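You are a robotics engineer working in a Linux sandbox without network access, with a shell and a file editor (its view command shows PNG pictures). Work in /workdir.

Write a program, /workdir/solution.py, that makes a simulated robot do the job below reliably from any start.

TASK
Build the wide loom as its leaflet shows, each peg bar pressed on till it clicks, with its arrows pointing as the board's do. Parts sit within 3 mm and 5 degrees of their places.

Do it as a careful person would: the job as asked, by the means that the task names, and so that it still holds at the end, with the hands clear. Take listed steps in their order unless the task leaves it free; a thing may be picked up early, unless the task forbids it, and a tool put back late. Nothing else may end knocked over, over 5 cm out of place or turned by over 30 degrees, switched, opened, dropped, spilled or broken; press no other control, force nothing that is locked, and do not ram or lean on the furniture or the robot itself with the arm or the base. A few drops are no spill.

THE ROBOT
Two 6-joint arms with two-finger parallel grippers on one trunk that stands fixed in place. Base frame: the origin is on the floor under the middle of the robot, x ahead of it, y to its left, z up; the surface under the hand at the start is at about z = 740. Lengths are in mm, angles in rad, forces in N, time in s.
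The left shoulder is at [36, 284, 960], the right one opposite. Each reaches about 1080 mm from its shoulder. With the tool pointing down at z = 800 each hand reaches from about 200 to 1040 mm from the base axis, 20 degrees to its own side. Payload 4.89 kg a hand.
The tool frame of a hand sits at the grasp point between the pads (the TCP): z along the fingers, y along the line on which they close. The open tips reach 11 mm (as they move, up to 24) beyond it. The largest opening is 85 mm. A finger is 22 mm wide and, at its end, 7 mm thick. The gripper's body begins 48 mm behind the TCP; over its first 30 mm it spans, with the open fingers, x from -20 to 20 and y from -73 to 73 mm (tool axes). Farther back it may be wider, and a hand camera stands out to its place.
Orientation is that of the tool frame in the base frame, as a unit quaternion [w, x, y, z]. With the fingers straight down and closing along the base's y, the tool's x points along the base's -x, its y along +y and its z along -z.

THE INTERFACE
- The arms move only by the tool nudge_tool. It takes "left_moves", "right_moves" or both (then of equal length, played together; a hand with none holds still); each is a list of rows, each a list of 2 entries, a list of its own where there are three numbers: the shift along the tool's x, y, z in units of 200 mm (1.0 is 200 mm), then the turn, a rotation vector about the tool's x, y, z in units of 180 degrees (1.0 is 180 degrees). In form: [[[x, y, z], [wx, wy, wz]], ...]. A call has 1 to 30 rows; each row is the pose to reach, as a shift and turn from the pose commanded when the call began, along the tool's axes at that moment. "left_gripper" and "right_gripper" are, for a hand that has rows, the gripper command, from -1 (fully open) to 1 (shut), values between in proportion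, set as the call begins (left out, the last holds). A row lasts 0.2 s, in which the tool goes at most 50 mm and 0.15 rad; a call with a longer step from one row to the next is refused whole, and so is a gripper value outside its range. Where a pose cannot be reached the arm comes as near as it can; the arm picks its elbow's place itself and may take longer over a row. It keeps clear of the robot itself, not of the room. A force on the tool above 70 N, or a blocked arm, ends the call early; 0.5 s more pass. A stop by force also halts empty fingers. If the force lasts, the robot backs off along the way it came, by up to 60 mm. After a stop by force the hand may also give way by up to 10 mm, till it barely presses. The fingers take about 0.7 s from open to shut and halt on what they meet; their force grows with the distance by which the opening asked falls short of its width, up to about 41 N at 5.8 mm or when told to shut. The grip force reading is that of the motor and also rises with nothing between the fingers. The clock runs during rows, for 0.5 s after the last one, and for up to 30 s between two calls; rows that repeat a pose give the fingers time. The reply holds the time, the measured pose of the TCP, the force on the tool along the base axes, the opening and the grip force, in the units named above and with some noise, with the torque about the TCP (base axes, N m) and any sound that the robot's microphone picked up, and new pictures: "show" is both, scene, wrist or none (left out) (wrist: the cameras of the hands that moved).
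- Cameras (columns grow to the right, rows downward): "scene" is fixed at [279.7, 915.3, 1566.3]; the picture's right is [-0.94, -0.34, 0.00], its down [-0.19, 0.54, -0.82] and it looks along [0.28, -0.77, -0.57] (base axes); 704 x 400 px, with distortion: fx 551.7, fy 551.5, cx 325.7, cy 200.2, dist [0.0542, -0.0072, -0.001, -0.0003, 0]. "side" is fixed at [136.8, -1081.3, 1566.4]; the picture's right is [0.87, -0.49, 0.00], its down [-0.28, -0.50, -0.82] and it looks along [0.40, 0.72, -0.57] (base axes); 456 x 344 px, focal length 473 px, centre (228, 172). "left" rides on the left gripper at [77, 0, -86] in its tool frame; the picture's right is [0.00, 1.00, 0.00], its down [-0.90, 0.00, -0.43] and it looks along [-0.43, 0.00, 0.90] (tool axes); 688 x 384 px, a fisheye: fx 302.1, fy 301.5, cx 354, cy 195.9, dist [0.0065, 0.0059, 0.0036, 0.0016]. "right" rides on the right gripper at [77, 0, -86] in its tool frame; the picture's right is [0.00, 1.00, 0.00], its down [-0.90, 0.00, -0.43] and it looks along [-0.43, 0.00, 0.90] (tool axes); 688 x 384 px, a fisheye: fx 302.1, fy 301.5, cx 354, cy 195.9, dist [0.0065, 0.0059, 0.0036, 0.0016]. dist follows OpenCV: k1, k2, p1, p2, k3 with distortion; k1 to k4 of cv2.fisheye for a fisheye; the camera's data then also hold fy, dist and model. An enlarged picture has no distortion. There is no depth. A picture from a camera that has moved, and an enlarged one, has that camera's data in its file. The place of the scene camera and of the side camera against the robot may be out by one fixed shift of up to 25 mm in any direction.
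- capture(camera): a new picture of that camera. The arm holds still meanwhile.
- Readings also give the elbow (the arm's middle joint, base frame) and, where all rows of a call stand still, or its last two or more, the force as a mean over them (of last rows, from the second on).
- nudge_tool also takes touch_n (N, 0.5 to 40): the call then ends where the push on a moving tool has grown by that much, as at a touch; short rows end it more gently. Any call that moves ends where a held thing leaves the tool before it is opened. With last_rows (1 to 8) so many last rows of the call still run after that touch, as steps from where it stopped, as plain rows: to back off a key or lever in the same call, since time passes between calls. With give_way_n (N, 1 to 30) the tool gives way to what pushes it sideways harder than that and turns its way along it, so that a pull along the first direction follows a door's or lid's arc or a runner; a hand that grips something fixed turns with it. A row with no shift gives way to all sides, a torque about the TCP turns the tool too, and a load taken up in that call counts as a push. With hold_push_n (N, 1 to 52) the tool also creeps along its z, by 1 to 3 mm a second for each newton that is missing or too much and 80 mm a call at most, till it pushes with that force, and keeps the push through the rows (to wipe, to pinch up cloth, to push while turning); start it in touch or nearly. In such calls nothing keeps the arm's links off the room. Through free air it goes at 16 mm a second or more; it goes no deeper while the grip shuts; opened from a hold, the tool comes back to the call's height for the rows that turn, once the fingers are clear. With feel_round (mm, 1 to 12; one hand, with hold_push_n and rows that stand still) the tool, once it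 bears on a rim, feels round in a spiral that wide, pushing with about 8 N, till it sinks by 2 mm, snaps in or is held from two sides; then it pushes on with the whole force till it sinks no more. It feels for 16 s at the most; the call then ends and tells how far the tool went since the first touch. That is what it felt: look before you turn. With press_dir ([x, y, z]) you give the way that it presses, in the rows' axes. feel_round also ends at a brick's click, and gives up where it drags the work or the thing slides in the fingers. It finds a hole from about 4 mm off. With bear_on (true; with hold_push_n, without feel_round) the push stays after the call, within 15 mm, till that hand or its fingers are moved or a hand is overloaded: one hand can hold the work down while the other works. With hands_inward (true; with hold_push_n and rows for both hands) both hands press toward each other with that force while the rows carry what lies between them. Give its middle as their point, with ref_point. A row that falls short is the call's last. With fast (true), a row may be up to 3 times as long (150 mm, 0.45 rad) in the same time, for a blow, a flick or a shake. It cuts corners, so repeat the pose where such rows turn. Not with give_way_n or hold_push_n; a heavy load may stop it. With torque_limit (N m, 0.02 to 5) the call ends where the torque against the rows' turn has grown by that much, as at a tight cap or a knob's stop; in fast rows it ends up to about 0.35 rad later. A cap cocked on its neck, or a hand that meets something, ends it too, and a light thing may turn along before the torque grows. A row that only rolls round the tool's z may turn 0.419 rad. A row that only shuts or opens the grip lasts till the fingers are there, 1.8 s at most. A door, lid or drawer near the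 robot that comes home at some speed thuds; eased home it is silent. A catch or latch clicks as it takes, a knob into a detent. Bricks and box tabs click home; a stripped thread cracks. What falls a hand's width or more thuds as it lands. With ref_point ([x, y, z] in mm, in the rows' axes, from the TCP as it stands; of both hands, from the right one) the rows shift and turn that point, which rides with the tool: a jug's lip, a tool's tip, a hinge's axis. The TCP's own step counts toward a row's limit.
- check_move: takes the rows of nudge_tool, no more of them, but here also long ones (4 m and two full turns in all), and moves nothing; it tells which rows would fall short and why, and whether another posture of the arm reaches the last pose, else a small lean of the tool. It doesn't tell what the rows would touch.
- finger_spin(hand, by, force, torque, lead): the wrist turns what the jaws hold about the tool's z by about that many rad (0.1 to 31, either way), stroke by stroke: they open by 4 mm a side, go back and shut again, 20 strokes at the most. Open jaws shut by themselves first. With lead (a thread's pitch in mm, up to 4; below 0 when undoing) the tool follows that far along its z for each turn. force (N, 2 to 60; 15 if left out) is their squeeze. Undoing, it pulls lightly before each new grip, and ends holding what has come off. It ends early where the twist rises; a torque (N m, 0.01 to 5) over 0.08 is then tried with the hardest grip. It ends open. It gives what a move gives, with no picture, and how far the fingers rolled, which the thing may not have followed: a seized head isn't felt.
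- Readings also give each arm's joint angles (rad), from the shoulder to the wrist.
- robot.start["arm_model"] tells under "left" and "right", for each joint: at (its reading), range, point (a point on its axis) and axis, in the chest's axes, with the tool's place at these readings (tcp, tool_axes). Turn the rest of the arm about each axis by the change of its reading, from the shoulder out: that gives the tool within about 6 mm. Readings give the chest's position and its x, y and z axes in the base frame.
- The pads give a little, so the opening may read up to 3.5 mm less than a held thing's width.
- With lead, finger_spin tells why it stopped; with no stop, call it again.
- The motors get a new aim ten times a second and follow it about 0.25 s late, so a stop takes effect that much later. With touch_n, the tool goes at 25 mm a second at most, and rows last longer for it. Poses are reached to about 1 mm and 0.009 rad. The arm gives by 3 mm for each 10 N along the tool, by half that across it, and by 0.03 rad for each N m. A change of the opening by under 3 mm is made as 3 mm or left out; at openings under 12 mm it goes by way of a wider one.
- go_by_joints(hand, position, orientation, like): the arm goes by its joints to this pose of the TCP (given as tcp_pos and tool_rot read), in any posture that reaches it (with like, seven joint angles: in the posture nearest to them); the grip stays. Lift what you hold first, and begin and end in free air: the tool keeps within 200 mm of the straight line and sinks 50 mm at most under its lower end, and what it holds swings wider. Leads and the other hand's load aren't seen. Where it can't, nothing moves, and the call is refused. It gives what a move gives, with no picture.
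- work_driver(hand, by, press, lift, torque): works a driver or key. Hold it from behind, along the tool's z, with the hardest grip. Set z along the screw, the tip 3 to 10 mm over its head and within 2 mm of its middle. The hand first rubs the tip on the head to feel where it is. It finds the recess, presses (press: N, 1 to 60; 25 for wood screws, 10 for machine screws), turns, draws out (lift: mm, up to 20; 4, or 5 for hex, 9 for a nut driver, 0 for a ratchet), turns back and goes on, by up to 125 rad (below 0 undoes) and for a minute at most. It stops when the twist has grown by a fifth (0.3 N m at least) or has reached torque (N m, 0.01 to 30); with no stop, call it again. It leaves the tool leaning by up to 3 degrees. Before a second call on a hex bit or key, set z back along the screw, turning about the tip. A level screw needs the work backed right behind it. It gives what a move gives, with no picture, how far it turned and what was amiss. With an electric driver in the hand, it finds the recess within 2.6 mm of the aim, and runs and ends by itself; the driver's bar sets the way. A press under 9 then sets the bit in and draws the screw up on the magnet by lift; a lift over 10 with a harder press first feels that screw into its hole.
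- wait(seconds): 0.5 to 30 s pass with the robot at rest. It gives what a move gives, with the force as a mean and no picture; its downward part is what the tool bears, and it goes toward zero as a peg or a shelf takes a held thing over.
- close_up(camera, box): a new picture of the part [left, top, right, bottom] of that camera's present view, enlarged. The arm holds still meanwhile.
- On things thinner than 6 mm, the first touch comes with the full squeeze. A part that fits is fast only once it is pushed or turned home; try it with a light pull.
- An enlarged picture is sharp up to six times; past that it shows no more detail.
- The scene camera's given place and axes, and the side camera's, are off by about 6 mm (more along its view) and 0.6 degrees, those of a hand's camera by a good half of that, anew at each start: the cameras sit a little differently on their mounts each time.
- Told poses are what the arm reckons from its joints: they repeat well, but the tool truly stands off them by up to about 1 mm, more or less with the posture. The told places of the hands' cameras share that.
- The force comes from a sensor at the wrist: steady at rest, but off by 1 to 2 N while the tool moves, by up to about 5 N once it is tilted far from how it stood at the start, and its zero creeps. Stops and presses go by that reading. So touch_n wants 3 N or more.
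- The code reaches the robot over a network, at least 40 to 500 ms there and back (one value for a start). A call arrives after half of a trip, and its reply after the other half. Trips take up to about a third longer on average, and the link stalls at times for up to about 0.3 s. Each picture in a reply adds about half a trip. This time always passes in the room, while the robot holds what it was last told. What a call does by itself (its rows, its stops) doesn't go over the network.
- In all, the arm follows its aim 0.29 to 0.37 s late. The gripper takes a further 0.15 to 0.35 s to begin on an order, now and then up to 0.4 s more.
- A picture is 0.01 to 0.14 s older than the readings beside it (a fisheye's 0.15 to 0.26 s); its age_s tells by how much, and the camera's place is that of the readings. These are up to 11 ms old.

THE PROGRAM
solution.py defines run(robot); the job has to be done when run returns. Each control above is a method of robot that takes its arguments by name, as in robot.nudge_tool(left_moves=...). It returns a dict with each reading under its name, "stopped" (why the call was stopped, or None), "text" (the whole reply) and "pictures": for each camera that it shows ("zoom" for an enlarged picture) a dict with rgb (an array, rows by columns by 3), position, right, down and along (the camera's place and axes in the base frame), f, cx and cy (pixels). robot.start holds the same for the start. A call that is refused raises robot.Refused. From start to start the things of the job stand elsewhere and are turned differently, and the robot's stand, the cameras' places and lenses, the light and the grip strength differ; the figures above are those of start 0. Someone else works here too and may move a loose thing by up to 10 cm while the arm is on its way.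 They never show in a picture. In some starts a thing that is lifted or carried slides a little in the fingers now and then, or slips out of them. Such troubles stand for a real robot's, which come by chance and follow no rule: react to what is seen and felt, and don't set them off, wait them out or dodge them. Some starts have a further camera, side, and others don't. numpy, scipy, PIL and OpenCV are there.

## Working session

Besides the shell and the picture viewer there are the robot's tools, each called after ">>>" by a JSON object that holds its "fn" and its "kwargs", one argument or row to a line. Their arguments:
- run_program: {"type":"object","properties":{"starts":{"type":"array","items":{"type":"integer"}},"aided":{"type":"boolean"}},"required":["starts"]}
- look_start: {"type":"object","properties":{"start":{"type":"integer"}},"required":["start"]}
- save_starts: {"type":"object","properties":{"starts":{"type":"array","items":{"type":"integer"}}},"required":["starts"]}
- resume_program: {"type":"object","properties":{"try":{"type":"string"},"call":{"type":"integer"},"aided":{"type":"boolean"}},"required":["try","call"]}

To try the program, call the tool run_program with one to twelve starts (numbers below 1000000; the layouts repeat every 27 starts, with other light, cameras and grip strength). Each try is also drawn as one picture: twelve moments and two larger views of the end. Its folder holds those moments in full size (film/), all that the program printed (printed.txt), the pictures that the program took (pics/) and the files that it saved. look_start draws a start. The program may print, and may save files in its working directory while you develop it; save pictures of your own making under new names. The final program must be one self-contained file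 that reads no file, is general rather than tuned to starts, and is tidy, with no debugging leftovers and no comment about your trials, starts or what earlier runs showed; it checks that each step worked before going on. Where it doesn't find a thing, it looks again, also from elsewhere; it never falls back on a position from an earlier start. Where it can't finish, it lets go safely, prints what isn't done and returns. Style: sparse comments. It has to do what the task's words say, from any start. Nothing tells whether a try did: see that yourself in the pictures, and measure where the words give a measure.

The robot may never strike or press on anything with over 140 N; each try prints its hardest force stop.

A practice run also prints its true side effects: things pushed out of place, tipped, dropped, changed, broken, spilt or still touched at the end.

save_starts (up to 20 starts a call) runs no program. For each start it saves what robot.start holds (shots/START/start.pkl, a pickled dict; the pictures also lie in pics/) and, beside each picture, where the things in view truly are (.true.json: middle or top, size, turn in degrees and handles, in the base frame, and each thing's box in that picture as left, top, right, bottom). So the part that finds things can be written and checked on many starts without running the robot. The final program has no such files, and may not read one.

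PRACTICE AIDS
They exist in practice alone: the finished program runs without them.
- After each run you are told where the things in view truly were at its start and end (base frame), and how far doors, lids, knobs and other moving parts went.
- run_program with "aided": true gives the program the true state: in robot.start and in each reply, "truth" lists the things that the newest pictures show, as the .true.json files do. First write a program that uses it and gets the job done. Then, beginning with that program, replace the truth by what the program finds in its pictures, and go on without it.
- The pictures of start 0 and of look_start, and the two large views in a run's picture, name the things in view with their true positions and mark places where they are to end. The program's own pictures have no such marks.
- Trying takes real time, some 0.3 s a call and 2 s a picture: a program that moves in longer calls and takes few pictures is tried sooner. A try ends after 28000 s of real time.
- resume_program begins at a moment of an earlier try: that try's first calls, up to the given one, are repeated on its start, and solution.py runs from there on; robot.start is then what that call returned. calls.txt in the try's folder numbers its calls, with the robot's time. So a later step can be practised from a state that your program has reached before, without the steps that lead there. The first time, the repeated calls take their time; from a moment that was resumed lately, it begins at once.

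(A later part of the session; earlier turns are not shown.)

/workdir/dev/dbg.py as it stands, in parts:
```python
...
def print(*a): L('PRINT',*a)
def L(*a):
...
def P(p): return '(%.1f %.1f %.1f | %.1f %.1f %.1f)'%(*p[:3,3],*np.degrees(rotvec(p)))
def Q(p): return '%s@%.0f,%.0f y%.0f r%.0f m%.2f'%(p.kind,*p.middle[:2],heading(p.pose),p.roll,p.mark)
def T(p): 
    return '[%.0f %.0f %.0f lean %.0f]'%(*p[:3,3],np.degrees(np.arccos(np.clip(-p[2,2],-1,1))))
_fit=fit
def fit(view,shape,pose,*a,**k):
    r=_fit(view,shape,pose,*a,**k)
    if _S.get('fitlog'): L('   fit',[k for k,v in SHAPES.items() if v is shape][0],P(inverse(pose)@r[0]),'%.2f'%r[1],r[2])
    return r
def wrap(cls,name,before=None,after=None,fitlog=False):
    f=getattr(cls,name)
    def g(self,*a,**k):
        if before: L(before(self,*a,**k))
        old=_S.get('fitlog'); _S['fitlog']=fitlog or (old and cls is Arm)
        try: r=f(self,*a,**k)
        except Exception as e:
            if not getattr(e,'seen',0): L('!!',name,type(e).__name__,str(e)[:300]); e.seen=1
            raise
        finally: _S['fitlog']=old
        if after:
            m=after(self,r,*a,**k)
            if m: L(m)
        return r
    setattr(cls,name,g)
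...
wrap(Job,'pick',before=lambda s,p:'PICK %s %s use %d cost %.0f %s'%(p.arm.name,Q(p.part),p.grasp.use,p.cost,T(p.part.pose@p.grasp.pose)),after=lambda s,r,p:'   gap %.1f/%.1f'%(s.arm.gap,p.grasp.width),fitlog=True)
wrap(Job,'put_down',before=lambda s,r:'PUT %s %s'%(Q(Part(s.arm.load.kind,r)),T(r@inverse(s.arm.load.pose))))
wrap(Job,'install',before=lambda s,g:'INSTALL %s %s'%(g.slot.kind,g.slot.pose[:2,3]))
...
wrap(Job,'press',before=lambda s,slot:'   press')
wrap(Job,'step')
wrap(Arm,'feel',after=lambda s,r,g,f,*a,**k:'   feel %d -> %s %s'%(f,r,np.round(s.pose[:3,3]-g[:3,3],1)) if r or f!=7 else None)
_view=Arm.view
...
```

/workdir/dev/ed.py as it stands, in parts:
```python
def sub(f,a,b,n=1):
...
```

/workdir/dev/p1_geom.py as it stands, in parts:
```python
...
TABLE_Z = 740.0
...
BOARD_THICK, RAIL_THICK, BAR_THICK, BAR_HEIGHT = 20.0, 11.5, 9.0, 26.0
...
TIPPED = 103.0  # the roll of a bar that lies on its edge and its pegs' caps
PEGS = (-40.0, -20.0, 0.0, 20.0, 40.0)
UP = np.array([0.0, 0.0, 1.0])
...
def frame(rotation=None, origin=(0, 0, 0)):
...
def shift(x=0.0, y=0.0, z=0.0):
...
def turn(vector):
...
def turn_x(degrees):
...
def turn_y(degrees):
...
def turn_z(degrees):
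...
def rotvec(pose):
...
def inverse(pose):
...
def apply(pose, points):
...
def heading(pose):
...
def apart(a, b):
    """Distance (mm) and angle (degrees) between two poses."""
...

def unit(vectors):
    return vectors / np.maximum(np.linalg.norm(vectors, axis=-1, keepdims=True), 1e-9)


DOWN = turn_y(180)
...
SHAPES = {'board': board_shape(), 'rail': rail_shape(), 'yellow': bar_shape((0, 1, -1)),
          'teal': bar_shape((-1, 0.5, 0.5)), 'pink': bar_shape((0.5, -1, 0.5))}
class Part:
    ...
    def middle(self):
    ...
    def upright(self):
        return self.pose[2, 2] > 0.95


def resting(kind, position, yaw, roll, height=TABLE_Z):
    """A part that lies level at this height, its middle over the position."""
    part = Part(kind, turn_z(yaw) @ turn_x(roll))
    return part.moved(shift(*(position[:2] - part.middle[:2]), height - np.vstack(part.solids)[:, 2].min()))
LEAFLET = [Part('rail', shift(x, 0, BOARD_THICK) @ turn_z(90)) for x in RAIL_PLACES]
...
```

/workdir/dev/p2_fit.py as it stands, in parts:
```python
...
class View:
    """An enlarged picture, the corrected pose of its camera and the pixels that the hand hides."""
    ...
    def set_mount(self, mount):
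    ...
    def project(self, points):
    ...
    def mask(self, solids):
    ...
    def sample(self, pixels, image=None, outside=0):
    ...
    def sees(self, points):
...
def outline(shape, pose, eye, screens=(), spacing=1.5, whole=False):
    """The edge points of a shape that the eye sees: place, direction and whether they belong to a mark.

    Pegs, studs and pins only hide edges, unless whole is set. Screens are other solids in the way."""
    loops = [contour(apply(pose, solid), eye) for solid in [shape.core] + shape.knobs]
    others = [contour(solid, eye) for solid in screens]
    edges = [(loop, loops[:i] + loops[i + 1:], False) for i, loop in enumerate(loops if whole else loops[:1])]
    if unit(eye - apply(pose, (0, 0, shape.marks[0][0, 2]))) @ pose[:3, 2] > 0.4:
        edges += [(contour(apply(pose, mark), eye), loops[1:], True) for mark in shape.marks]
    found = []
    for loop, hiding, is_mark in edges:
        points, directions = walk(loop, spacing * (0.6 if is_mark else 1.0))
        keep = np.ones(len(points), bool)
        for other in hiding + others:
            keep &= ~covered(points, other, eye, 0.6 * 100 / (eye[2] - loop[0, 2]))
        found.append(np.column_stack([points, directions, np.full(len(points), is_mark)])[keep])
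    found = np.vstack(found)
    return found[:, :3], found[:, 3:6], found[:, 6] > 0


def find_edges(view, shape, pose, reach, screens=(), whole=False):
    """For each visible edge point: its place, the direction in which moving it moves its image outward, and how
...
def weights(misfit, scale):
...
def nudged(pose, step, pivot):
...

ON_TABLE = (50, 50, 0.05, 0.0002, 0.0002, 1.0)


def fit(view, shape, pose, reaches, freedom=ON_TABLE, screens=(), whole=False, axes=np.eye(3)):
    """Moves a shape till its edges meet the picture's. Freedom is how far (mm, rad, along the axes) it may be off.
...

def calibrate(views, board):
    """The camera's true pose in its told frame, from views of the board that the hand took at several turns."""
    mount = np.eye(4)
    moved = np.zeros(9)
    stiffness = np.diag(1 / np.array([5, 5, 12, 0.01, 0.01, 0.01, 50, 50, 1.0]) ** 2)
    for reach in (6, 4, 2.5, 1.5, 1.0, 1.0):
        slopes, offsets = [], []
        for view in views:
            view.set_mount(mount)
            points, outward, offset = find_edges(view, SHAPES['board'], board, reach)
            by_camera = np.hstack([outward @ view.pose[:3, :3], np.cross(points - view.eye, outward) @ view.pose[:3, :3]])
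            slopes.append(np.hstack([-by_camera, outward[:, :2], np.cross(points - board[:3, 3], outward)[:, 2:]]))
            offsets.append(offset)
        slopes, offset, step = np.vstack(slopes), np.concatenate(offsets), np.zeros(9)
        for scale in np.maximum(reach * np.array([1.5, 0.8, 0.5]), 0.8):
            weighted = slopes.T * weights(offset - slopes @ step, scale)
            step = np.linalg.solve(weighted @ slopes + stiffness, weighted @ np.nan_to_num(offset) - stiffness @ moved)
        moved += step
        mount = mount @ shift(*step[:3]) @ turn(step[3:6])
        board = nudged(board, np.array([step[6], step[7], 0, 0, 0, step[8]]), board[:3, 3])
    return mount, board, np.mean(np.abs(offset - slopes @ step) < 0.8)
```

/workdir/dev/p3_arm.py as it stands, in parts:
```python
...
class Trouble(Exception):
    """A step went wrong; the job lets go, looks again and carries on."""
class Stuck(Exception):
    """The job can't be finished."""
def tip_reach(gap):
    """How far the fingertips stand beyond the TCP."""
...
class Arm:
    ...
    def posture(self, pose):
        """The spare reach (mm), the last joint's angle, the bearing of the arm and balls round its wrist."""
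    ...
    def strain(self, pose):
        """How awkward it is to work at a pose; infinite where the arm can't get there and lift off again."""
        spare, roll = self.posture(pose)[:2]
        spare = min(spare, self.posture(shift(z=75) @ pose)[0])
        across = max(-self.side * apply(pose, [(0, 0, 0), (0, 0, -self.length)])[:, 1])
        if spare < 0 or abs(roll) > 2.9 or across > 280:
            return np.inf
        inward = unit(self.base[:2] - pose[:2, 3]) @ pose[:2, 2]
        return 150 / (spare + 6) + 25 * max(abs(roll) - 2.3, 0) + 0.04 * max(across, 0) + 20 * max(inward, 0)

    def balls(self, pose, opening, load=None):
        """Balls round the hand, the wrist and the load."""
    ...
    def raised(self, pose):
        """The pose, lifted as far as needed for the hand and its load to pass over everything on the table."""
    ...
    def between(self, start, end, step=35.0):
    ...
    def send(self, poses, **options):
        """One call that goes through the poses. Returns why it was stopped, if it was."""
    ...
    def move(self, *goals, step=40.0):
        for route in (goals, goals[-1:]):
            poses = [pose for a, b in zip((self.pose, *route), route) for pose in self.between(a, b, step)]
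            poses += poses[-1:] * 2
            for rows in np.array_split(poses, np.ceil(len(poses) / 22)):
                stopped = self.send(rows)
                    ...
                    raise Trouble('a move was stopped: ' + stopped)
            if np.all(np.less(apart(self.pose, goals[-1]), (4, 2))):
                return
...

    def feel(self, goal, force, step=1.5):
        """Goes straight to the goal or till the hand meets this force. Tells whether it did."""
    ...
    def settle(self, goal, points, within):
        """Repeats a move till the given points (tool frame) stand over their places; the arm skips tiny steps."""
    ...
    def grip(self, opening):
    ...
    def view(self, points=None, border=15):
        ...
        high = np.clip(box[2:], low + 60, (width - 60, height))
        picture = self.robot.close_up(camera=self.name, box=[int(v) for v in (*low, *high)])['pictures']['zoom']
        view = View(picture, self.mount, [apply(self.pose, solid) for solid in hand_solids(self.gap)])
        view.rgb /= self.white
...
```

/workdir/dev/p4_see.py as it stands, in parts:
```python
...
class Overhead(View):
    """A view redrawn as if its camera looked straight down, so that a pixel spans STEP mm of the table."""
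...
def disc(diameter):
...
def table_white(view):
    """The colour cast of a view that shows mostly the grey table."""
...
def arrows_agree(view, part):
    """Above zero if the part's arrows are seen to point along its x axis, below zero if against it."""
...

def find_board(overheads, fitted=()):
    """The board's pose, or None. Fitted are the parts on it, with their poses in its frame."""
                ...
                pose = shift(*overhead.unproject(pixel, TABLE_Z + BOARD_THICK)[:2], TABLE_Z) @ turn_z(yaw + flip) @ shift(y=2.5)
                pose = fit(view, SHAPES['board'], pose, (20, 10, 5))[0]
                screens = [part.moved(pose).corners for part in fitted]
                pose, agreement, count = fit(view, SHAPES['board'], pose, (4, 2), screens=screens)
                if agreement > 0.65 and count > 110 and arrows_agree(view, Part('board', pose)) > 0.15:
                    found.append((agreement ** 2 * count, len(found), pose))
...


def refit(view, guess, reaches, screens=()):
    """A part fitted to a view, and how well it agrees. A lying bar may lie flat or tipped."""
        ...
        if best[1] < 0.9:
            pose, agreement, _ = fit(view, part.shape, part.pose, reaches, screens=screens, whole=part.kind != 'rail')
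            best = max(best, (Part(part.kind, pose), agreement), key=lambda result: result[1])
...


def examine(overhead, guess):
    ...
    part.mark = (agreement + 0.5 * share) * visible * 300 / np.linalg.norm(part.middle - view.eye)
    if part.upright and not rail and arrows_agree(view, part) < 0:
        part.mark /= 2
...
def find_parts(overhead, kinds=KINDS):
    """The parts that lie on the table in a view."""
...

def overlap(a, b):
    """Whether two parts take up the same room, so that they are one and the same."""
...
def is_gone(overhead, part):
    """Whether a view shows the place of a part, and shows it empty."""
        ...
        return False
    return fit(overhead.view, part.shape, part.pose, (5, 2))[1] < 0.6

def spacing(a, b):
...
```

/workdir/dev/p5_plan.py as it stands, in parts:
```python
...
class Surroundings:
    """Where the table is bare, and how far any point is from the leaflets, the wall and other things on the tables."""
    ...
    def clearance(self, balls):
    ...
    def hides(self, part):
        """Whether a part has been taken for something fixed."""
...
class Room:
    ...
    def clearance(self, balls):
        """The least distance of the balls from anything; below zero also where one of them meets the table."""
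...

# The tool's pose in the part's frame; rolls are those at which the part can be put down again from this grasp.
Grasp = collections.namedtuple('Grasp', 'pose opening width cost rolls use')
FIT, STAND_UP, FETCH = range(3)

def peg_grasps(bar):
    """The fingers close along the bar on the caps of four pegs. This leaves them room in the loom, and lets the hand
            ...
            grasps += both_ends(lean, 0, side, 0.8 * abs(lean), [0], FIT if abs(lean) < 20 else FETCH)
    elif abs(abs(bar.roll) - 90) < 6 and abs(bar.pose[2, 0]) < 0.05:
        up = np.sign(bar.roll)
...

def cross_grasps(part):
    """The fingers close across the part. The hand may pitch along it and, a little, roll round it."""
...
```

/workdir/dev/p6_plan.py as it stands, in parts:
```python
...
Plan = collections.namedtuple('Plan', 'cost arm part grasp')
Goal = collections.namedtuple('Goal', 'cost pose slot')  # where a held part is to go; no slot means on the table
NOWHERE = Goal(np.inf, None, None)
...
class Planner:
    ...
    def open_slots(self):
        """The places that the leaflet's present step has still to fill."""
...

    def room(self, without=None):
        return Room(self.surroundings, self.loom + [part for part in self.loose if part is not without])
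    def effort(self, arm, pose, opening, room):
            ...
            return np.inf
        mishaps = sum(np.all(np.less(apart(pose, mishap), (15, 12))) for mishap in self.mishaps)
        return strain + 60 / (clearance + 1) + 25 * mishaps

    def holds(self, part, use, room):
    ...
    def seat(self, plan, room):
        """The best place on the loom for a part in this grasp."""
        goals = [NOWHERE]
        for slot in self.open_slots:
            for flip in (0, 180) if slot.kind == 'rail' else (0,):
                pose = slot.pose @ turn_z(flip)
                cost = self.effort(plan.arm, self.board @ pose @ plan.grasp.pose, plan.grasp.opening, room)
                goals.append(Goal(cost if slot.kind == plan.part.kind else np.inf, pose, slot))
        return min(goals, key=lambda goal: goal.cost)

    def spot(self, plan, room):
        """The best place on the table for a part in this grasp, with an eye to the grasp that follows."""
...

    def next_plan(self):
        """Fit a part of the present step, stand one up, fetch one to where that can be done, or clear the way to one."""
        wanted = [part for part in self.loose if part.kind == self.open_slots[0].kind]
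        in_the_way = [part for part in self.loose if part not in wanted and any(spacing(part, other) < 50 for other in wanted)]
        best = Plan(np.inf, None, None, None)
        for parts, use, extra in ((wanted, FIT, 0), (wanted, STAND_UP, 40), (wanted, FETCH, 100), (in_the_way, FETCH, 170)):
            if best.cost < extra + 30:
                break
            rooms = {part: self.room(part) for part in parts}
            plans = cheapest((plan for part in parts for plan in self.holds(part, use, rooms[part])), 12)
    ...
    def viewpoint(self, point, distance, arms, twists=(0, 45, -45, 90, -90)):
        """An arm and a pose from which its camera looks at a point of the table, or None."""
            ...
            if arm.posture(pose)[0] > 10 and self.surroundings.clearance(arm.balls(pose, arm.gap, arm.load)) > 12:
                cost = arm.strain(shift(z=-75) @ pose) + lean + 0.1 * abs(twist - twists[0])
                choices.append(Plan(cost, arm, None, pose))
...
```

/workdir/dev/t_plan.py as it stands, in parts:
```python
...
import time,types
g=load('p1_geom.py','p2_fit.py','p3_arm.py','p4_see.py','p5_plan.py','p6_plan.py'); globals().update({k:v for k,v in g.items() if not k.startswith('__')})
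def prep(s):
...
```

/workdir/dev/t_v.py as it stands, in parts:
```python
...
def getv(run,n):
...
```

```bash
cd /workdir/dev; python3 - <<'E'
from ed import *
between('p2_fit.py','def fit(view','def calibrate','''# A part that is expected in a view; screens are other solids in the way.
Sighting = collections.namedtuple('Sighting', 'view part screens whole', defaults=((), False))


def fit_together(sightings, reaches, freedom=ON_TABLE, axes=np.eye(3)):
    """Moves parts as one till their edges meet the pictures'. Freedom is how far (mm, rad, along the axes) they may be off.

    Returns the first part's pose, the share of the visible edge points that agree with it, and their number."""
    first = sightings[0].part
    motion, moved = np.eye(4), np.zeros(6)
    slack = np.kron(np.eye(2), axes) / freedom
    stiffness = 0.5 * slack @ slack.T
    pixel = np.mean([np.linalg.norm(first.middle - sighting.view.eye) / sighting.view.f for sighting in sightings])
    for reach in reaches:
        edges = [find_edges(view, part.shape, motion @ part.pose, reach, screens, whole) for view, part, screens, whole in sightings]
        points, outward, offset = map(np.concatenate, zip(*edges))
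        if np.isfinite(offset).sum() < 12:
            return motion @ first.pose, 0.0, len(points)
        pivot = apply(motion, first.middle)
        slopes = np.hstack([outward, np.cross(points - pivot, outward)])
        step = np.zeros(6)
        for scale in np.maximum(reach * np.array([1.5, 0.8, 0.5, 0.35]), 1.2 * pixel):
            weighted = slopes.T * weights(offset - slopes @ step, scale)
            step = np.linalg.solve(weighted @ slopes + stiffness, weighted @ np.nan_to_num(offset) - stiffness @ moved)
        motion, moved = nudged(motion, step, pivot), moved + step
    return motion @ first.pose, np.mean(np.abs(offset - slopes @ step) < 0.25 + 0.9 * pixel), len(points)


def fit(view, part, reaches, freedom=ON_TABLE, axes=np.eye(3), screens=(), whole=False):
    return fit_together([Sighting(view, part, screens, whole)], reaches, freedom, axes)


def fit_loom(view, board, fitted, reaches, screens=()):
    """Fits the board together with the parts on it, whose poses are given in its frame."""
    parts = [slot.moved(board) for slot in fitted]
    sightings = [Sighting(view, Part('board', board), [*screens] + [part.corners for part in parts])]
    for part in parts:
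        if view.sees(part.spine).any():
            bars = [bar.corners for bar in parts if bar.kind != 'rail' and bar is not part]
            sightings.append(Sighting(view, part, [*screens] + bars))
    return fit_together(sightings, reaches)


''')
sub('p2_fit.py',"    Pegs, studs and pins only hide edges, unless whole is set. Screens are other solids in the way.","    Pegs, studs and pins only hide edges, unless whole is set.")
sub('p2_fit.py',"ON_TABLE = (50, 50, 0.05, 0.0002, 0.0002, 1.0)\n\n\n","ON_TABLE = (50, 50, 0.05, 0.0002, 0.0002, 1.0)\nANYHOW = (20, 20, 20, 0.5, 0.5, 0.5)\n\n")
sub('p4_see.py',"""                pose = fit(view, SHAPES['board'], pose, (20, 10, 5))[0]
                screens = [part.moved(pose).corners for part in fitted]
                pose, agreement, count = fit(view, SHAPES['board'], pose, (4, 2), screens=screens)
""","""                pose = fit(view, Part('board', pose), (20, 10, 5))[0]
                pose, agreement, count = fit_loom(view, pose, fitted, (4, 2))
""")
sub('p4_see.py',"fit(view, part.shape, part.pose, reaches,","fit(view, part, reaches,")
sub('p4_see.py',"fit(overhead.view, part.shape, part.pose, (5, 2))","fit(overhead.view, part, (5, 2))")
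sub('p4_see.py','''def overlap(a, b):''','''def likely_axes(overheads, kind, near, known, count=3):
    """Poses whose x axes run through the streaks of that kind's colour which the known parts don't account for."""
    images = []
    for overhead in overheads:
        explained = cv2.dilate(overhead.mask([solid for part in known if part.kind == kind for solid in part.solids]), disc(3))
        likeness = (2 * overhead.colours[kind] - 1) * (overhead.seen & (explained == 0))
        images.append(cv2.GaussianBlur(likeness, (0, 0), 2.5))
    along = np.array([-1.2, *np.linspace(-0.9, 0.9, 11), 1.2]) * SHAPES[kind].high[0]
    counts = np.array([-1.0] + [1.0] * 11 + [-1.0]) / 11 / len(overheads)

    def scores(lines):
        yaw, pitch = lines[..., 3], lines[..., 4]
        directions = np.stack([np.cos(yaw) * np.cos(pitch), np.sin(yaw) * np.cos(pitch), np.sin(pitch)], -1)
        points = (lines[..., None, :3] + directions[..., None, :] * along[:, None]).reshape(-1, len(along), 3)
        seen = sum(overhead.sample(overhead.project(points), image) for overhead, image in zip(overheads, images)) @ counts
        return (seen - 0.05 * np.maximum(TABLE_Z + 4 - points[:, 1:-1, 2].min(1), 0)).reshape(yaw.shape)

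    random = np.random.default_rng(0)
    lines = random.uniform((-140, -140, 5, 0, -0.15), (140, 140, 65, np.pi, 0.15), (32000, 5)) + (*near, TABLE_Z, 0, 0)
    lines = lines[np.argsort(-scores(lines))[:100]]
    for spread in (1, 0.7, 0.5, 0.35, 0.25, 0.15):
        tries = lines[:, None] + spread * random.normal(size=(100, 300, 5)) * (8, 8, 10, 0.15, 0.15)
        lines = tries[np.arange(100), scores(tries).argmax(1)]
    kept = []
    for line in lines[np.argsort(-scores(lines))]:
        part = Part(kind, shift(*line[:3]) @ turn((0, 0, line[3])) @ turn((0, -line[4], 0)))
        if len(kept) < count and scores(line[None])[0] > 0.1 and not any(overlap(part, other) for other in kept):
            kept.append(part)
    return [part.pose for part in kept]


def fit_anyhow(overheads, part, reaches, freedom=ANYHOW):
    pose, agreement, _ = fit_together([Sighting(overhead.view, part, (), True) for overhead in overheads], reaches, freedom)
    return Part(part.kind, pose, agreement)


def locate(overheads, kind, near, known):
    """A part that has fallen anyhow near a point, from several views of it, or None."""
    found = [fit_anyhow(overheads, Part(kind, axis @ turn_x(roll) @ turn_z(flip) @ shift(z=-6.5)), (7, 4, 2.5))
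             for axis in likely_axes(overheads, kind, near, known)
             for roll, flip in [(roll, 0) for roll in range(0, 360, 30)] + [(roll, 180) for roll in (-30, 0, 30)]]
    found = [fit_anyhow(overheads, part, (4, 2.5, 1.5, 1.2)) for part in sorted(found, key=lambda part: -part.mark)[:6]]
    found = [part for part in found if not any(part.kind == other.kind and np.abs(part.middle - other.middle).max() < 6 for other in known)]
    best = max(found, key=lambda part: part.mark, default=None)
    if not best or best.mark < 0.5:
        return None
    roll = min((0, 90, -90, TIPPED, -TIPPED)[:3 if kind == 'rail' else 5], key=lambda roll: abs(roll - best.roll))
    level = resting(kind, best.middle, heading(best.pose), roll)
    return fit_anyhow(overheads, level, (2, 1.2), ON_TABLE) if np.all(np.less(apart(level.pose, best.pose), (3, 8))) else best


def overlap(a, b):''')

sub('p3_arm.py',"        if spare < 0 or abs(roll) > 2.9 or across > 280:","        folded = abs(np.cos(bearing) * pose[1, 2] - np.sin(bearing) * pose[0, 2])\n        if spare < 0 or abs(roll) > 2.9 or across > 280 or folded > 0.78:")
sub('p3_arm.py',"        spare, roll = self.posture(pose)[:2]\n","        spare, roll, bearing, _ = self.posture(pose)\n")
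sub('p3_arm.py',"""        picture = self.robot.close_up(camera=self.name, box=[int(v) for v in (*low, *high)])['pictures']['zoom']
        view = View(picture, self.mount,""","""        reply = self.robot.close_up(camera=self.name, box=[int(v) for v in (*low, *high)])
        self.heard += str(reply.get('heard', ''))
        view = View(reply['pictures']['zoom'], self.mount,""")

sub('p5_plan.py',"""from this grasp.
Grasp = collections.namedtuple('Grasp', 'pose opening width cost rolls use')""","""from this grasp.
# The fingers come down a sidestep farther out along the part's z.
Grasp = collections.namedtuple('Grasp', 'pose opening width cost rolls use sidestep', defaults=[0])""")
sub('p5_plan.py',"    elif abs(abs(bar.roll) - 90) < 6 and abs(bar.pose[2, 0]) < 0.05:","    elif bar.on_side:")
sub('p1_geom.py',"""        return self.pose[2, 2] > 0.95
""","""        return self.pose[2, 2] > 0.95

    @property
    def on_side(self):
        return abs(self.pose[2, 1]) > 0.994
""")
between('p5_plan.py','def cross_grasps',None,'''def stud_grasps(rail):
    """A rail on its side is stood up by its second and fourth stud, with the fingers' edges against its top."""
    if not rail.on_side:
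        return []
    up = np.sign(rail.roll)
    pose = shift(z=RAIL_THICK + 10.5) @ turn_x(-90 * up) @ shift(z=tip_reach(54) - 6) @ turn_z(90 * up) @ DOWN
    return [Grasp(pose, 60, 53.5, 0, [28 * up, 34 * up], STAND_UP, 3)]


def cross_grasps(part):
    """The fingers close across the part. The hand may pitch along it and, a little, roll round it."""
    across = unit(np.cross(UP, part.pose[:3, 0]))
    axes = frame(np.column_stack([part.pose[:3, 0], across, np.cross(part.pose[:3, 0], across)]), part.middle)
    local = apply(inverse(axes), np.vstack(part.solids))
    low, high = local.min(0), local.max(0)
    base = inverse(part.pose) @ axes @ shift(0, (low[1] + high[1]) / 2, low[2])
    width, rail, grasps = high[1] - low[1], part.kind == 'rail', []
    rolls = [part.roll - 35 * np.sign(part.roll) * (abs(part.roll) > 115)]  # what lies on its back is tipped over
    for place, pitch, roll in itertools.product(PEGS, (0, -15, 15, -30, 30, -45, 45), (0, -8, 8, -15, 15)):
        tilt, opening = np.radians(abs(pitch)), width + (9 if roll else 11)
        corner_to_peg = (min(6.5 / np.tan(max(tilt, 0.01)), 22) - 6.5 * np.tan(tilt)) / 2
        along = place * (1.25 if rail else 1) + np.sign(pitch) * (corner_to_peg - 11 * np.cos(tilt))
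        height = 1.8 + 11 * np.sin(tilt) + (opening / 2 + 7) * np.sin(np.radians(abs(roll))) * np.cos(tilt)
        cost = 0.5 * abs(pitch) + 2.2 * abs(roll) + 0.25 * abs(place)
        use = FIT if rail and part.upright and not roll and cost < 14 else FETCH
        for flip in (0, 180):
            pose = base @ shift(along, 0, height) @ turn_y(pitch) @ turn_x(roll) @ shift(z=tip_reach(width)) @ turn_z(flip) @ DOWN
            grasps.append(Grasp(pose, opening, width, cost, rolls, use))
            if not pitch and not roll:
                grasps.append(Grasp(pose @ shift(z=-4), width + 6, width, cost + 20, rolls, FETCH))
    return grasps


def grasps_for(part, use):
    grasps = stud_grasps(part) if part.kind == 'rail' else peg_grasps(part)
    if use == FETCH or part.kind == 'rail':
        grasps += cross_grasps(part)
    return [grasp for grasp in grasps if grasp.use == use or (use == FETCH and grasp.use == FIT)]
''')

sub('p6_plan.py',"""        mishaps = sum(np.all(np.less(apart(pose, mishap), (15, 12))) for mishap in self.mishaps)
        return strain + 60 / (clearance + 1) + 25 * mishaps
""","""        return strain + 60 / (clearance + 1) + self.misgiving(pose)

    def misgiving(self, pose):
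        return 25 * sum(close(pose, mishap, 15, 12) for mishap in self.mishaps)
""")
sub('p1_geom.py',"def unit(vectors):","""def close(a, b, distance, angle):
    return bool(np.linalg.norm(a[:3, 3] - b[:3, 3]) < distance and apart(a, b)[1] < angle)


def unit(vectors):""")
sub('p3_arm.py',"np.all(np.less(apart(self.pose, goals[-1]), (4, 2)))","close(self.pose, goals[-1], 4, 2)")
sub('p4_see.py',"np.all(np.less(apart(level.pose, best.pose), (3, 8)))","close(level.pose, best.pose, 3, 8)")
sub('p6_plan.py',"""        for slot in self.open_slots:
            for flip in (0, 180) if slot.kind == 'rail' else (0,):
                pose = slot.pose @ turn_z(flip)
                cost = self.effort(plan.arm, self.board @ pose @ plan.grasp.pose, plan.grasp.opening, room)
                goals.append(Goal(cost if slot.kind == plan.part.kind else np.inf, pose, slot))
""","""        for slot in self.open_slots:
            blocked = any(spacing(slot.moved(self.board), part) < 25 for part in self.loose if part is not plan.part and self.on_board(part))
            if slot.kind == plan.part.kind and not blocked:
                for pose in [slot.pose] + [slot.pose @ turn_z(180)] * (slot.kind == 'rail'):
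                    goals.append(Goal(self.effort(plan.arm, self.board @ pose @ plan.grasp.pose, plan.grasp.opening, room), pose, slot))
""")
sub('p6_plan.py',"""    def room(self, without=None):""","""    def on_board(self, part):
        return (np.abs(apply(inverse(self.board), part.spine)[:, :2] - SHAPES['board'].middle[:2]) < (123, 80)).all(1).any()

    def room(self, without=None):""")
between('p6_plan.py',"    def next_plan","        best = Plan(np.inf",'''    def next_plan(self):
        """What has fallen on the loom comes first, then the parts of the leaflet's present step."""
        fallen = [part for part in self.loose if self.on_board(part)]
        return self.plan_for(fallen) or self.plan_for([part for part in self.loose if part.kind == self.open_slots[0].kind])

    def plan_for(self, wanted):
        """Fit one of these parts, stand one up, fetch one to where that can be done, or clear the way to one."""
        in_the_way = [part for part in self.loose if part not in wanted and any(spacing(part, other) < 50 for other in wanted)]
''')
sub('p6_plan.py',"+ lean + 0.1 * abs(twist - twists[0])","+ lean + 0.1 * abs(twist - twists[0]) + self.misgiving(pose)")
E
cat > p7_do.py <<'E'


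# ---------------------------------------------------------------- doing the job

SURVEY_VIEWS = ((500, 0), (770, -8))  # x, lean
CALIBRATION_VIEWS = ((0, 230, -40, 0), (-90, 160, -20, 55), (0, 120, 45, 0), (90, 160, -20, -55), (140, 150, -50, 0))  # twist, z, x, y
SEARCH_POINTS = [np.array([x, y]) for x in (450, 650, 850, 990) for y in (-400, -200, 0, 200, 400)]
IN_FINGERS = (3, 0.6, 2, 0.015, 0.08, 0.02)
AIMS = ((0, 0), (0, 0), (0.9, 0), (-0.9, 0), (0, 0.9), (0, -0.9))  # offsets from a part's place, for one attempt each
PRESSES = (14, 22, 31, 40)


class Job(Planner):
    def __init__(self, robot):
        readings = dict(robot.start)
        super().__init__([Arm(robot, name, readings) for name in ('left', 'right')])
        self.robot, self.arm = robot, self.arms[1]
        self.grasp = None
        self.aim = None  # the tool pose that is being worked toward
        self.overheads, self.ever_seen = [], []
        self.fresh = []  # parts seen since the hand last touched anything
        self.board_lost = False
        self.lookouts, self.searches = [], 0
        self.doubts = []

    # moving

    def travel(self, goal):
        """Takes the hand over the things on the table, and round the leaflets, to a pose above the goal."""
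        arm, self.aim = self.arm, goal
        start, end = arm.raised(arm.pose), arm.raised(goal)
        back = [shift(min(600 - pose[0, 3], 0)) @ pose for pose in (start, end)]

        def margin(pose):
            reach = arm.posture(pose)[0]
            return min(reach, self.surroundings.clearance(arm.balls(pose, arm.gap, arm.load)), 12) if self.surroundings else reach

        for stops in ([start, end], [start, back[0], end], [start, back[1], end], [start, *back, end]):
            path = [arm.raised(pose) for a, b in zip(stops, stops[1:]) for pose in arm.between(a, b)]
            if min(map(margin, path)) > min(margin(start), margin(end)) - 0.5:
                break
        arm.move(start, *path)

    def lower(self, goal):
        if self.arm.feel(goal, 7, 4) and self.arm.pose[2, 3] > goal[2, 3] + 1.5:
            raise Trouble('something is in the way')

    def park(self):
        self.travel(shift(450, 500 * self.arm.side, 1050) @ DOWN)

    def use(self, arm):
        if arm is not self.arm:
            self.park()
            self.arm = arm

    # looking

    def survey(self):
        views = []
        for arm in self.arms:
            self.use(arm)
            for x, lean in SURVEY_VIEWS:
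                self.travel(shift(x, 230 * arm.side, 1050) @ turn_y(lean) @ DOWN)
                views.append((arm, arm.view()))
            arm.white = table_white(views[-2][1])
            for _, view in views[-2:]:
                view.rgb /= arm.white
        self.overheads = [Overhead(view) for _, view in views]
        self.board = find_board(self.overheads)
        self.remap()
        for arm in self.arms[::-1]:
            self.calibrate(arm)
        for arm, view in views:
            view.set_mount(arm.mount)
        self.overheads = [Overhead(view) for _, view in views]
        for overhead in self.overheads:
            self.note_parts(overhead)
        self.remap()
        self.fresh = []
        self.lookouts = [(point, False) for point in SEARCH_POINTS]

    def remap(self):
        self.ever_seen += self.loose + self.loom
        self.surroundings = Surroundings(self.overheads, self.ever_seen)

    def calibrate(self, arm):
        for _ in range(3):
            if self.board is None or self.board_lost:
                self.search_board()
            self.use(arm)
            views = []
            for twist, z, x, y in CALIBRATION_VIEWS:
                pose = shift(*self.board[:2, 3] + (x, y * arm.side), TABLE_Z + z) @ turn_z(-arm.side * twist) @ DOWN
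                if arm.posture(pose)[0] > 10 and self.surroundings.clearance(arm.balls(pose, arm.gap)) > 15:
                    self.travel(pose)
                    views.append(arm.view())
            mount, board, agreement = calibrate(views, self.board)
            if agreement > 0.8:
                arm.mount, self.board = mount, board
                return
            self.board_lost = True
        raise Stuck('the cameras could not be calibrated on the board')

    def look_at(self, point, distance=130, twists=(0, 45, -45, 90, -90), arm=None):
        """Takes a picture of that place from above, and notes what it shows."""
        free = [self.arm] if self.arm.load else [arm] if arm else self.arms
        choice = self.viewpoint(point, distance, free, twists)
        if not choice:
            return None
        self.use(choice[0])
        self.travel(choice[1])
        if not self.arm.load and self.arm.gap < 60:
            self.arm.grip(73)
        view = self.arm.view()
        if self.arm.load:
            view.hidden |= cv2.dilate(view.mask([self.arm.held.corners]), disc(25))
        overhead = Overhead(view)
        self.note_board(overhead)
        if not self.board_lost:
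            self.note_parts(overhead)
        return overhead

    def note_board(self, overhead):
        if self.board is not None and not self.board_lost:
            pose, agreement, count = fit_loom(overhead.view, self.board, self.fitted, (4, 2))
            if count < 70 or (agreement > 0.5 and close(pose, self.board, 5, 2)):
                return
        board = find_board([overhead], self.fitted)
        self.board_lost = board is None
        if not self.board_lost:
            self.board = board

    def note_parts(self, overhead):
        for part in [part for part in self.loose if is_gone(overhead, part)]:
            self.forget(part)
        for part in find_parts(overhead, sorted({slot.kind for slot in self.empty_slots})):
            same = [old for old in self.loose if overlap(old, part)]
            if not self.on_board(part) and all(part.mark > old.mark * (1 if old in self.fresh else 0.5) for old in same):
                self.loose = [old for old in self.loose if old not in same] + [part]
                self.fresh.append(part)

    def forget(self, part):
        self.loose.remove(part)
        self.start_search(part.middle[:2])

    def start_search(self, near):
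        """Lookouts are places to look at, and whether to study them from several sides."""
        sweep = sorted(SEARCH_POINTS, key=lambda point: np.linalg.norm(point - near))
        around = [near + step for step in ((-120, 0), (0, 120), (0, -120), (120, 0))]
        self.lookouts = [(near, True)] + [(point, False) for point in sweep[:6]] + [(point, True) for point in around]
        self.lookouts += [(point, False) for point in sweep[6:]] + [(self.board[:2, 3], True)]

    def search(self):
        """One more look for the parts that aren't accounted for."""
        point, closely = self.lookouts.pop(0)
        known, self.searches = list(self.loose), self.searches + 1
        overheads = self.study(point) if closely else [self.look_at(point, 190, np.roll((0, 60, -60), self.searches))]
        if any(self.surroundings.hides(part) for part in self.loose if part not in known):
            self.overheads += filter(None, overheads)
            self.remap()

    def study(self, point):
        """Looks at a place from three sides, to find what has fallen there whichever way it lies."""
        missing, known = self.missing, list(self.loose)
        chooser = self.viewpoint(point, 160, self.arms)
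        overheads = [self.look_at(point, 160, (twist, 0.6 * twist, twist + 30), chooser[0]) for twist in (100, 0, -100)] if chooser else []
        overheads = list(filter(None, overheads))
        if len(overheads) < 2 or self.board_lost:
            return overheads
        for part in [part for part in self.loose if part.kind in missing and not any(overlap(part, old) for old in known)]:
            if fit_anyhow(overheads, part, (2, 1.2), ON_TABLE).mark < 0.65:
                self.loose.remove(part)
        for kind in self.missing:
            part = locate(overheads, kind, point, self.loose + self.loom)
            if part:
                part.mark = 4.0
                self.loose.append(part)
                self.fresh.append(part)
        return overheads

    def search_board(self):
        self.board_lost = True
        near = (650, 0) if self.board is None else self.board[:2, 3]
        for point in [near] + sorted(SEARCH_POINTS, key=lambda point: np.linalg.norm(point - near)):
            self.look_at(point, 230)
            if not self.board_lost:
                return self.remap()
        raise Stuck('the board was not found')

    @property
    def missing(self):
        held = [self.arm.load] if self.arm.load else []
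        return collections.Counter(slot.kind for slot in self.empty_slots) - collections.Counter(part.kind for part in self.loose + held)

    # handling

    def pick(self, plan):
        _, arm, part, grasp = plan
        self.use(arm)
        self.fresh = []
        self.travel(part.pose @ grasp.pose)
        arm.grip(grasp.opening)
        self.lower(shift(z=32) @ self.aim)
        view = arm.view(part.corners, 25)
        screens = [other.corners for other in self.loose if other is not part and spacing(part, other) < 60]
        seen, agreement = refit(view, part, (4, 2.5, 1.5, 1), screens)
        if agreement < (0.4 if self.on_board(part) else 0.6) or reversed_bar(view, seen):
            self.forget(part)
            raise Trouble('a part does not lie as it was seen')
        replan = abs(seen.roll - part.roll) > 5
        part.pose = seen.pose
        if replan:
            return self.fresh.append(part)
        part.mark, approach = 0, part.pose @ shift(z=grasp.sidestep) @ grasp.pose
        arm.settle(shift(z=30) @ approach, [(0, 0, 0)], 0.7)
        self.lower(approach)
        if grasp.sidestep:
            arm.feel(part.pose @ grasp.pose, 5)
        load = part.moved(inverse(arm.pose))
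        arm.grip(0)
        if not grasp.width - (3 if part.upright or part.on_side else 11) < arm.gap < grasp.width + 3:
            arm.grip(grasp.opening)
            raise Trouble('the fingers did not get hold of a part')
        self.loose.remove(part)
        arm.load, arm.load_gap, self.grasp = load, arm.gap, grasp
        arm.move(shift(z=12) @ arm.pose, step=6)

    def deliver(self):
        """Takes the held part to its place on the loom or, if it can't go there as it is held, to a spot on the table."""
        arm = self.arm
        plan, room = Plan(0, arm, arm.held, self.grasp._replace(pose=inverse(arm.load.pose))), self.room()
        goal = self.seat(plan, room) if self.grasp.use == FIT else NOWHERE
        if goal is not NOWHERE:
            return self.install(goal)
        goal = self.spot(plan, room)
        if goal is NOWHERE:
            raise Stuck('there is no room to put a part down')
        self.put_down(Part(arm.load.kind, goal.pose))

    def put_down(self, part):
        goal = part.pose @ inverse(self.arm.load.pose)
        self.travel(goal)
        self.lower(shift(z=15) @ goal)
        self.arm.feel(shift(z=-5) @ goal, 5)
        self.loose.append(resting(part.kind, part.middle, heading(part.pose), 90 * round(part.roll / 90)))
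        self.release()

    def release(self):
        self.arm.grip(self.grasp.opening)
        self.arm.move(self.arm.pose @ shift(z=-18), step=7)

    def regrasp(self, reason):
        self.grasp = self.grasp._replace(use=FETCH)
        raise Trouble(reason)

    def sight(self, reaches):
        """Measures the held part and the loom in one picture."""
        arm = self.arm
        view = arm.view()
        pose, agreement, _ = fit(view, arm.held, reaches, IN_FINGERS, arm.pose[:3, :3])
        if agreement < 0.6 or reversed_bar(view, Part(arm.load.kind, pose)):
            self.regrasp('a part does not sit in the fingers as it should')
        arm.load.pose = inverse(arm.pose) @ pose
        skew = np.degrees(rotvec(arm.load.pose @ self.grasp.pose))
        if np.hypot(skew[0], skew[2]) > 2.8 or abs(skew[1]) > 10:
            self.aim = None
            self.regrasp('a part has slid in the fingers')
        pose, agreement, _ = fit_loom(view, self.board, self.fitted, reaches, [arm.held.corners])
        if agreement < 0.55:
            self.board_lost = True
            raise Trouble('the board is not where it was')
        self.board = pose

    def install(self, goal):
        arm, rail = self.arm, goal.slot.kind == 'rail'

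        def above(height):
            return shift(z=height) @ self.board @ goal.pose @ inverse(arm.load.pose)

        arm.heard = ''
        self.travel(above(0))
        self.sight((6, 4, 2, 1.2))
        arm.move(arm.raised(above(0)))
        self.lower(above(14))
        for offset in AIMS:
            self.sight((3, 2, 1, 1))
            aside = shift(*self.board[:3, :2] @ offset)
            arm.settle(aside @ above(13 if rail else 11), apply(arm.load.pose, [(-50, 0, 0), (50, 0, 0)]), 0.7)
            arm.feel(aside @ above(-5), 7, 1.0)
            if arm.pose[2, 3] - above(0)[2, 3] < (2.5 if rail else 3.4):
                break
            arm.move(above(14), step=7)
        else:
            self.regrasp('a part does not go into its place')
        self.start_search(arm.pose[:2, 3])
        self.release()
        if rail:
            self.check_rail(goal.slot)
        else:
            self.press(goal.slot)
        print('Fitted part %d of %d (%s)' % (len(self.fitted), len(LEAFLET), goal.slot.kind))

    def check_rail(self, slot):
        rail = slot.moved(self.board)
        pose, agreement, _ = fit(self.arm.view(), rail, (3, 2, 1))
        if agreement < 0.6 or not close(pose, rail.pose, 3, 2):
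            raise Trouble('a rail does not lie on its pins')
        self.fitted.append(slot)

    def press(self, slot):
        """Presses on a bar's pegs with the shut fingers, harder each time, till it clicks."""
        arm = self.arm
        top = self.board @ slot.pose @ shift(-0.5, 0, BAR_HEIGHT + tip_reach(0))
        top = min((top @ turn_z(side) @ DOWN for side in (-90, 90)), key=lambda pose: apart(pose, arm.pose)[1])
        if 'snap' not in arm.heard:
            arm.move(shift(z=20) @ top)
            arm.grip(0)
            touched = arm.feel(shift(z=-8) @ top, 7, 2.0)
            if 'snap' not in arm.heard and not (touched and -2 < arm.pose[2, 3] - top[2, 3] < 4):
                raise Trouble('a bar does not sit on its studs')
        self.fitted.append(slot)
        for force in PRESSES:
            if 'snap' not in arm.heard:
                arm.feel(shift(z=-6 - 0.45 * force) @ top, force)
        for peg in (0, -20, 20):
            if 'snap' not in arm.heard:
                arm.move(shift(z=10) @ arm.pose, top @ shift(0, peg, -10))
                arm.feel(top @ shift(0, peg, 10), 10)
                arm.send([arm.pose] * 12, hold_push_n=52)
                arm.move(shift(z=25) @ arm.pose, step=10)
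        if 'snap' not in arm.heard:
            self.doubts.append('a %s bar did not click' % slot.kind)
        arm.move(shift(z=25) @ top, step=10)

    # the whole job

    def step(self):
        if self.board_lost:
            return self.search_board()
        if self.arm.load:
            return self.deliver()
        if self.missing and self.lookouts:
            return self.search()
        plan = self.next_plan()
        if not plan:
            raise Stuck('no %s can be got hold of' % self.open_slots[0].kind)
        if plan.part in self.fresh:
            return self.pick(plan)
        self.look_at(plan.part.middle[:2], arm=plan.arm)
        if plan.part in self.loose and not self.board_lost:
            self.fresh.append(plan.part) if plan.part.mark else self.forget(plan.part)

    def recover(self):
        arm, self.fresh = self.arm, []
        if arm.load and arm.gap < arm.load_gap - 5:
            arm.load = None
            self.start_search(arm.pose[:2, 3])
        elif self.aim is not None:
            self.mishaps.append(self.aim)

    def build(self):
        self.survey()
        for _ in range(300):
            if not self.empty_slots:
                return
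            try:
                self.step()
            except (Trouble, self.robot.Refused) as trouble:
                print('Trying again:', trouble)
                self.recover()
        raise Stuck('too many attempts')


def run(robot):
    job = Job(robot)
    try:
        job.build()
    except Stuck as reason:
        print('Not finished:', reason)
    job.park()
E
python3 - <<'E'
from ed import *
sub('p4_see.py',"def find_board(",'''def reversed_bar(view, part):
    return part.kind != 'rail' and part.upright and arrows_agree(view, part) < 0


def find_board(''')
sub('p4_see.py',"    if part.upright and not rail and arrows_agree(view, part) < 0:","    if reversed_bar(view, part):")
between('dbg.py',"_fit=fit","def wrap(",'''_fit=fit_together
def fit_together(ss,*a,**k):
    r=_fit(ss,*a,**k)
    if _S.get('fitlog'): L('   fit',ss[0].part.kind,P(inverse(ss[0].part.pose)@r[0]),'%.2f'%r[1],r[2])
    return r
_locate=locate
def locate(*a):
    t=time.time(); r=_locate(*a); L('LOCATE',a[1],r and '%s z%.0f pitch %.0f'%(Q(r),r.middle[2]-740,np.degrees(np.arcsin(r.pose[2,0]))),'%.1fs'%(time.time()-t)); return r
''')
sub('dbg.py',"'PUT %s %s'%(Q(Part(s.arm.load.kind,r)),T(r@inverse(s.arm.load.pose)))","'PUT %s %s'%(Q(r),T(r.pose@inverse(s.arm.load.pose)))")
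sub('dbg.py',"wrap(Job,'step')\n","""wrap(Job,'check_rail',fitlog=True)
wrap(Job,'step')
import io,os
class Pk(pickle.Pickler):
    def persistent_id(s,o):
        if isinstance(o,Counting): return 'robot'
        if isinstance(o,(Surroundings,Overhead)):
            if not hasattr(o,'tag'):
                _S['tags']=_S.get('tags',0)+1; o.tag='big%d.pkl'%_S['tags']
                d=dict(o.__dict__)
                if 'view' in d: d.pop('view'); d.pop('colours'); d.pop('rgb')
                pickle.dump((type(o).__name__,d),open(o.tag,'wb'))
            return o.tag
        if isinstance(o,Shape): return ('shape',[k for k,v in SHAPES.items() if v is o][0])
        if isinstance(o,Part) and any(o is x for x in LEAFLET): return ('slot',LEAFLET.index(o))
        if isinstance(o,type) and o.__name__ in ('Part','Arm','Grasp'): return ('class',o.__name__)
        if isinstance(o,dict) and 'pictures' in o: return 'readings'
def load_state(folder,n,robot,readings):
    class U(pickle.Unpickler):
        def persistent_load(s,k):
            if k=='robot': return robot
            if k=='readings': return readings
            if isinstance(k,str):
                c,d=pickle.load(open(folder+'/'+k,'rb')); o=globals()[c].__new__(globals()[c]); o.__dict__.update(d); del o.tag; return o
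            return SHAPES[k[1]] if k[0]=='shape' else LEAFLET[k[1]] if k[0]=='slot' else globals()[k[1]]
    return U(open(folder+'/s%04d.pkl'%n,'rb')).load()
_step=Job.step
def step(self):
    Pk(open('s%04d.pkl'%_S['n'],'wb')).dump(self.__dict__); return _step(self)
Job.step=step
def resume(folder,n):
    def init(self,robot):
        self.__dict__.update(load_state(folder,n,robot,dict(robot.start,pictures={}))); _S['job']=self; _S['n']=n
    Job.__init__=init; Job.survey=lambda s:None
""")
E
python3 - <<'E'
from t_v import *
import time
# rail on its side, from the old ring of views; arrows in held views; loom fit
O=[Overhead(getv('019_start8',n)[0]) for n in (142,144,151)]; d=getv('019_start8',142)[1]
known=d['loose']+[Part('board',d['board'])]+[LEAFLET[i].moved(d['board']) for i in d['fitted']]
t=time.time(); print([P(a) for a in likely_axes(O,'rail',np.array([898,-109]),known)],time.time()-t)
r=locate(O,'rail',np.array([898,-109]),known); print(r and Q(r),time.time()-t)
print([round(fit_anyhow(O,resting('rail',r.middle,heading(r.pose),k),(3,2,1.2),ON_TABLE).mark,2) for k in (0,90,-90,138,-138,180)])
print([(p.kind[0],round(fit_anyhow(O,p,(2,1.2),ON_TABLE).mark,2)) for p in d['loose'] if np.linalg.norm(p.middle[:2]-(898,-109))<200])
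ar=[];lo=[]
for f in sorted(glob.glob('runs/019_start[1569]/v*.pkl'))[::2]:
    v,d=getv(f.split('/')[1],int(f[-8:-4]))
    if d['load'] and d['load'][0]!='rail':
        h=Part(d['load'][0],d['tool']@d['load'][1]); h.pose=fit(v,h,(3,2,1),IN_FINGERS,d['tool'][:3,:3])[0]; ar.append(arrows_agree(v,h))
        t=time.time(); p,a,c=fit_loom(v,d['board'],[LEAFLET[i] for i in d['fitted']],(3,2,1,1),[h.corners]); t=time.time()-t
        p2=fit(v,Part('board',d['board']),(3,2,1,1),screens=[h.corners]+[LEAFLET[i].moved(d['board']).corners for i in d['fitted']])[0]
        lo.append([*np.abs(apply(inverse(p2),apply(p,apply(inverse(p),h.middle)))-apply(inverse(p),h.middle))[:2],a,c,t])
print(np.percentile(ar,[0,10,50,100]).round(2)); print(np.percentile(lo,[0,10,50,90,100],axis=0).round(2))
E
```

```text
['(919.6 -101.6 750.8 | 6.0 -2.7 131.2)', '(1000.9 -159.5 758.9 | -16.9 2.1 164.8)'] 0.4227726459503174
rail@915,-99,748 y129 r-90 m0.94 1.702453374862671
[np.float64(0.7), np.float64(0.88), np.float64(0.95), np.float64(0.67), np.float64(0.62), np.float64(0.62)]
[('t', np.float64(0.87)), ('t', np.float64(0.89)), ('t', np.float64(0.91)), ('y', np.float64(0.88))]
[0.27 0.36 0.43 0.92]
[[0.0000e+00 1.0000e-02 8.1000e-01 5.9800e+02 5.0000e-02]
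 [2.0000e-02 3.0000e-02 8.3000e-01 7.8550e+02 7.0000e-02]
 [1.5000e-01 1.4000e-01 9.2000e-01 1.0430e+03 1.5000e-01]
 [3.3000e-01 4.6000e-01 9.6000e-01 1.8395e+03 2.8000e-01]
 [4.3000e-01 1.5400e+00 9.7000e-01 2.4300e+03 2.9000e-01]]
```

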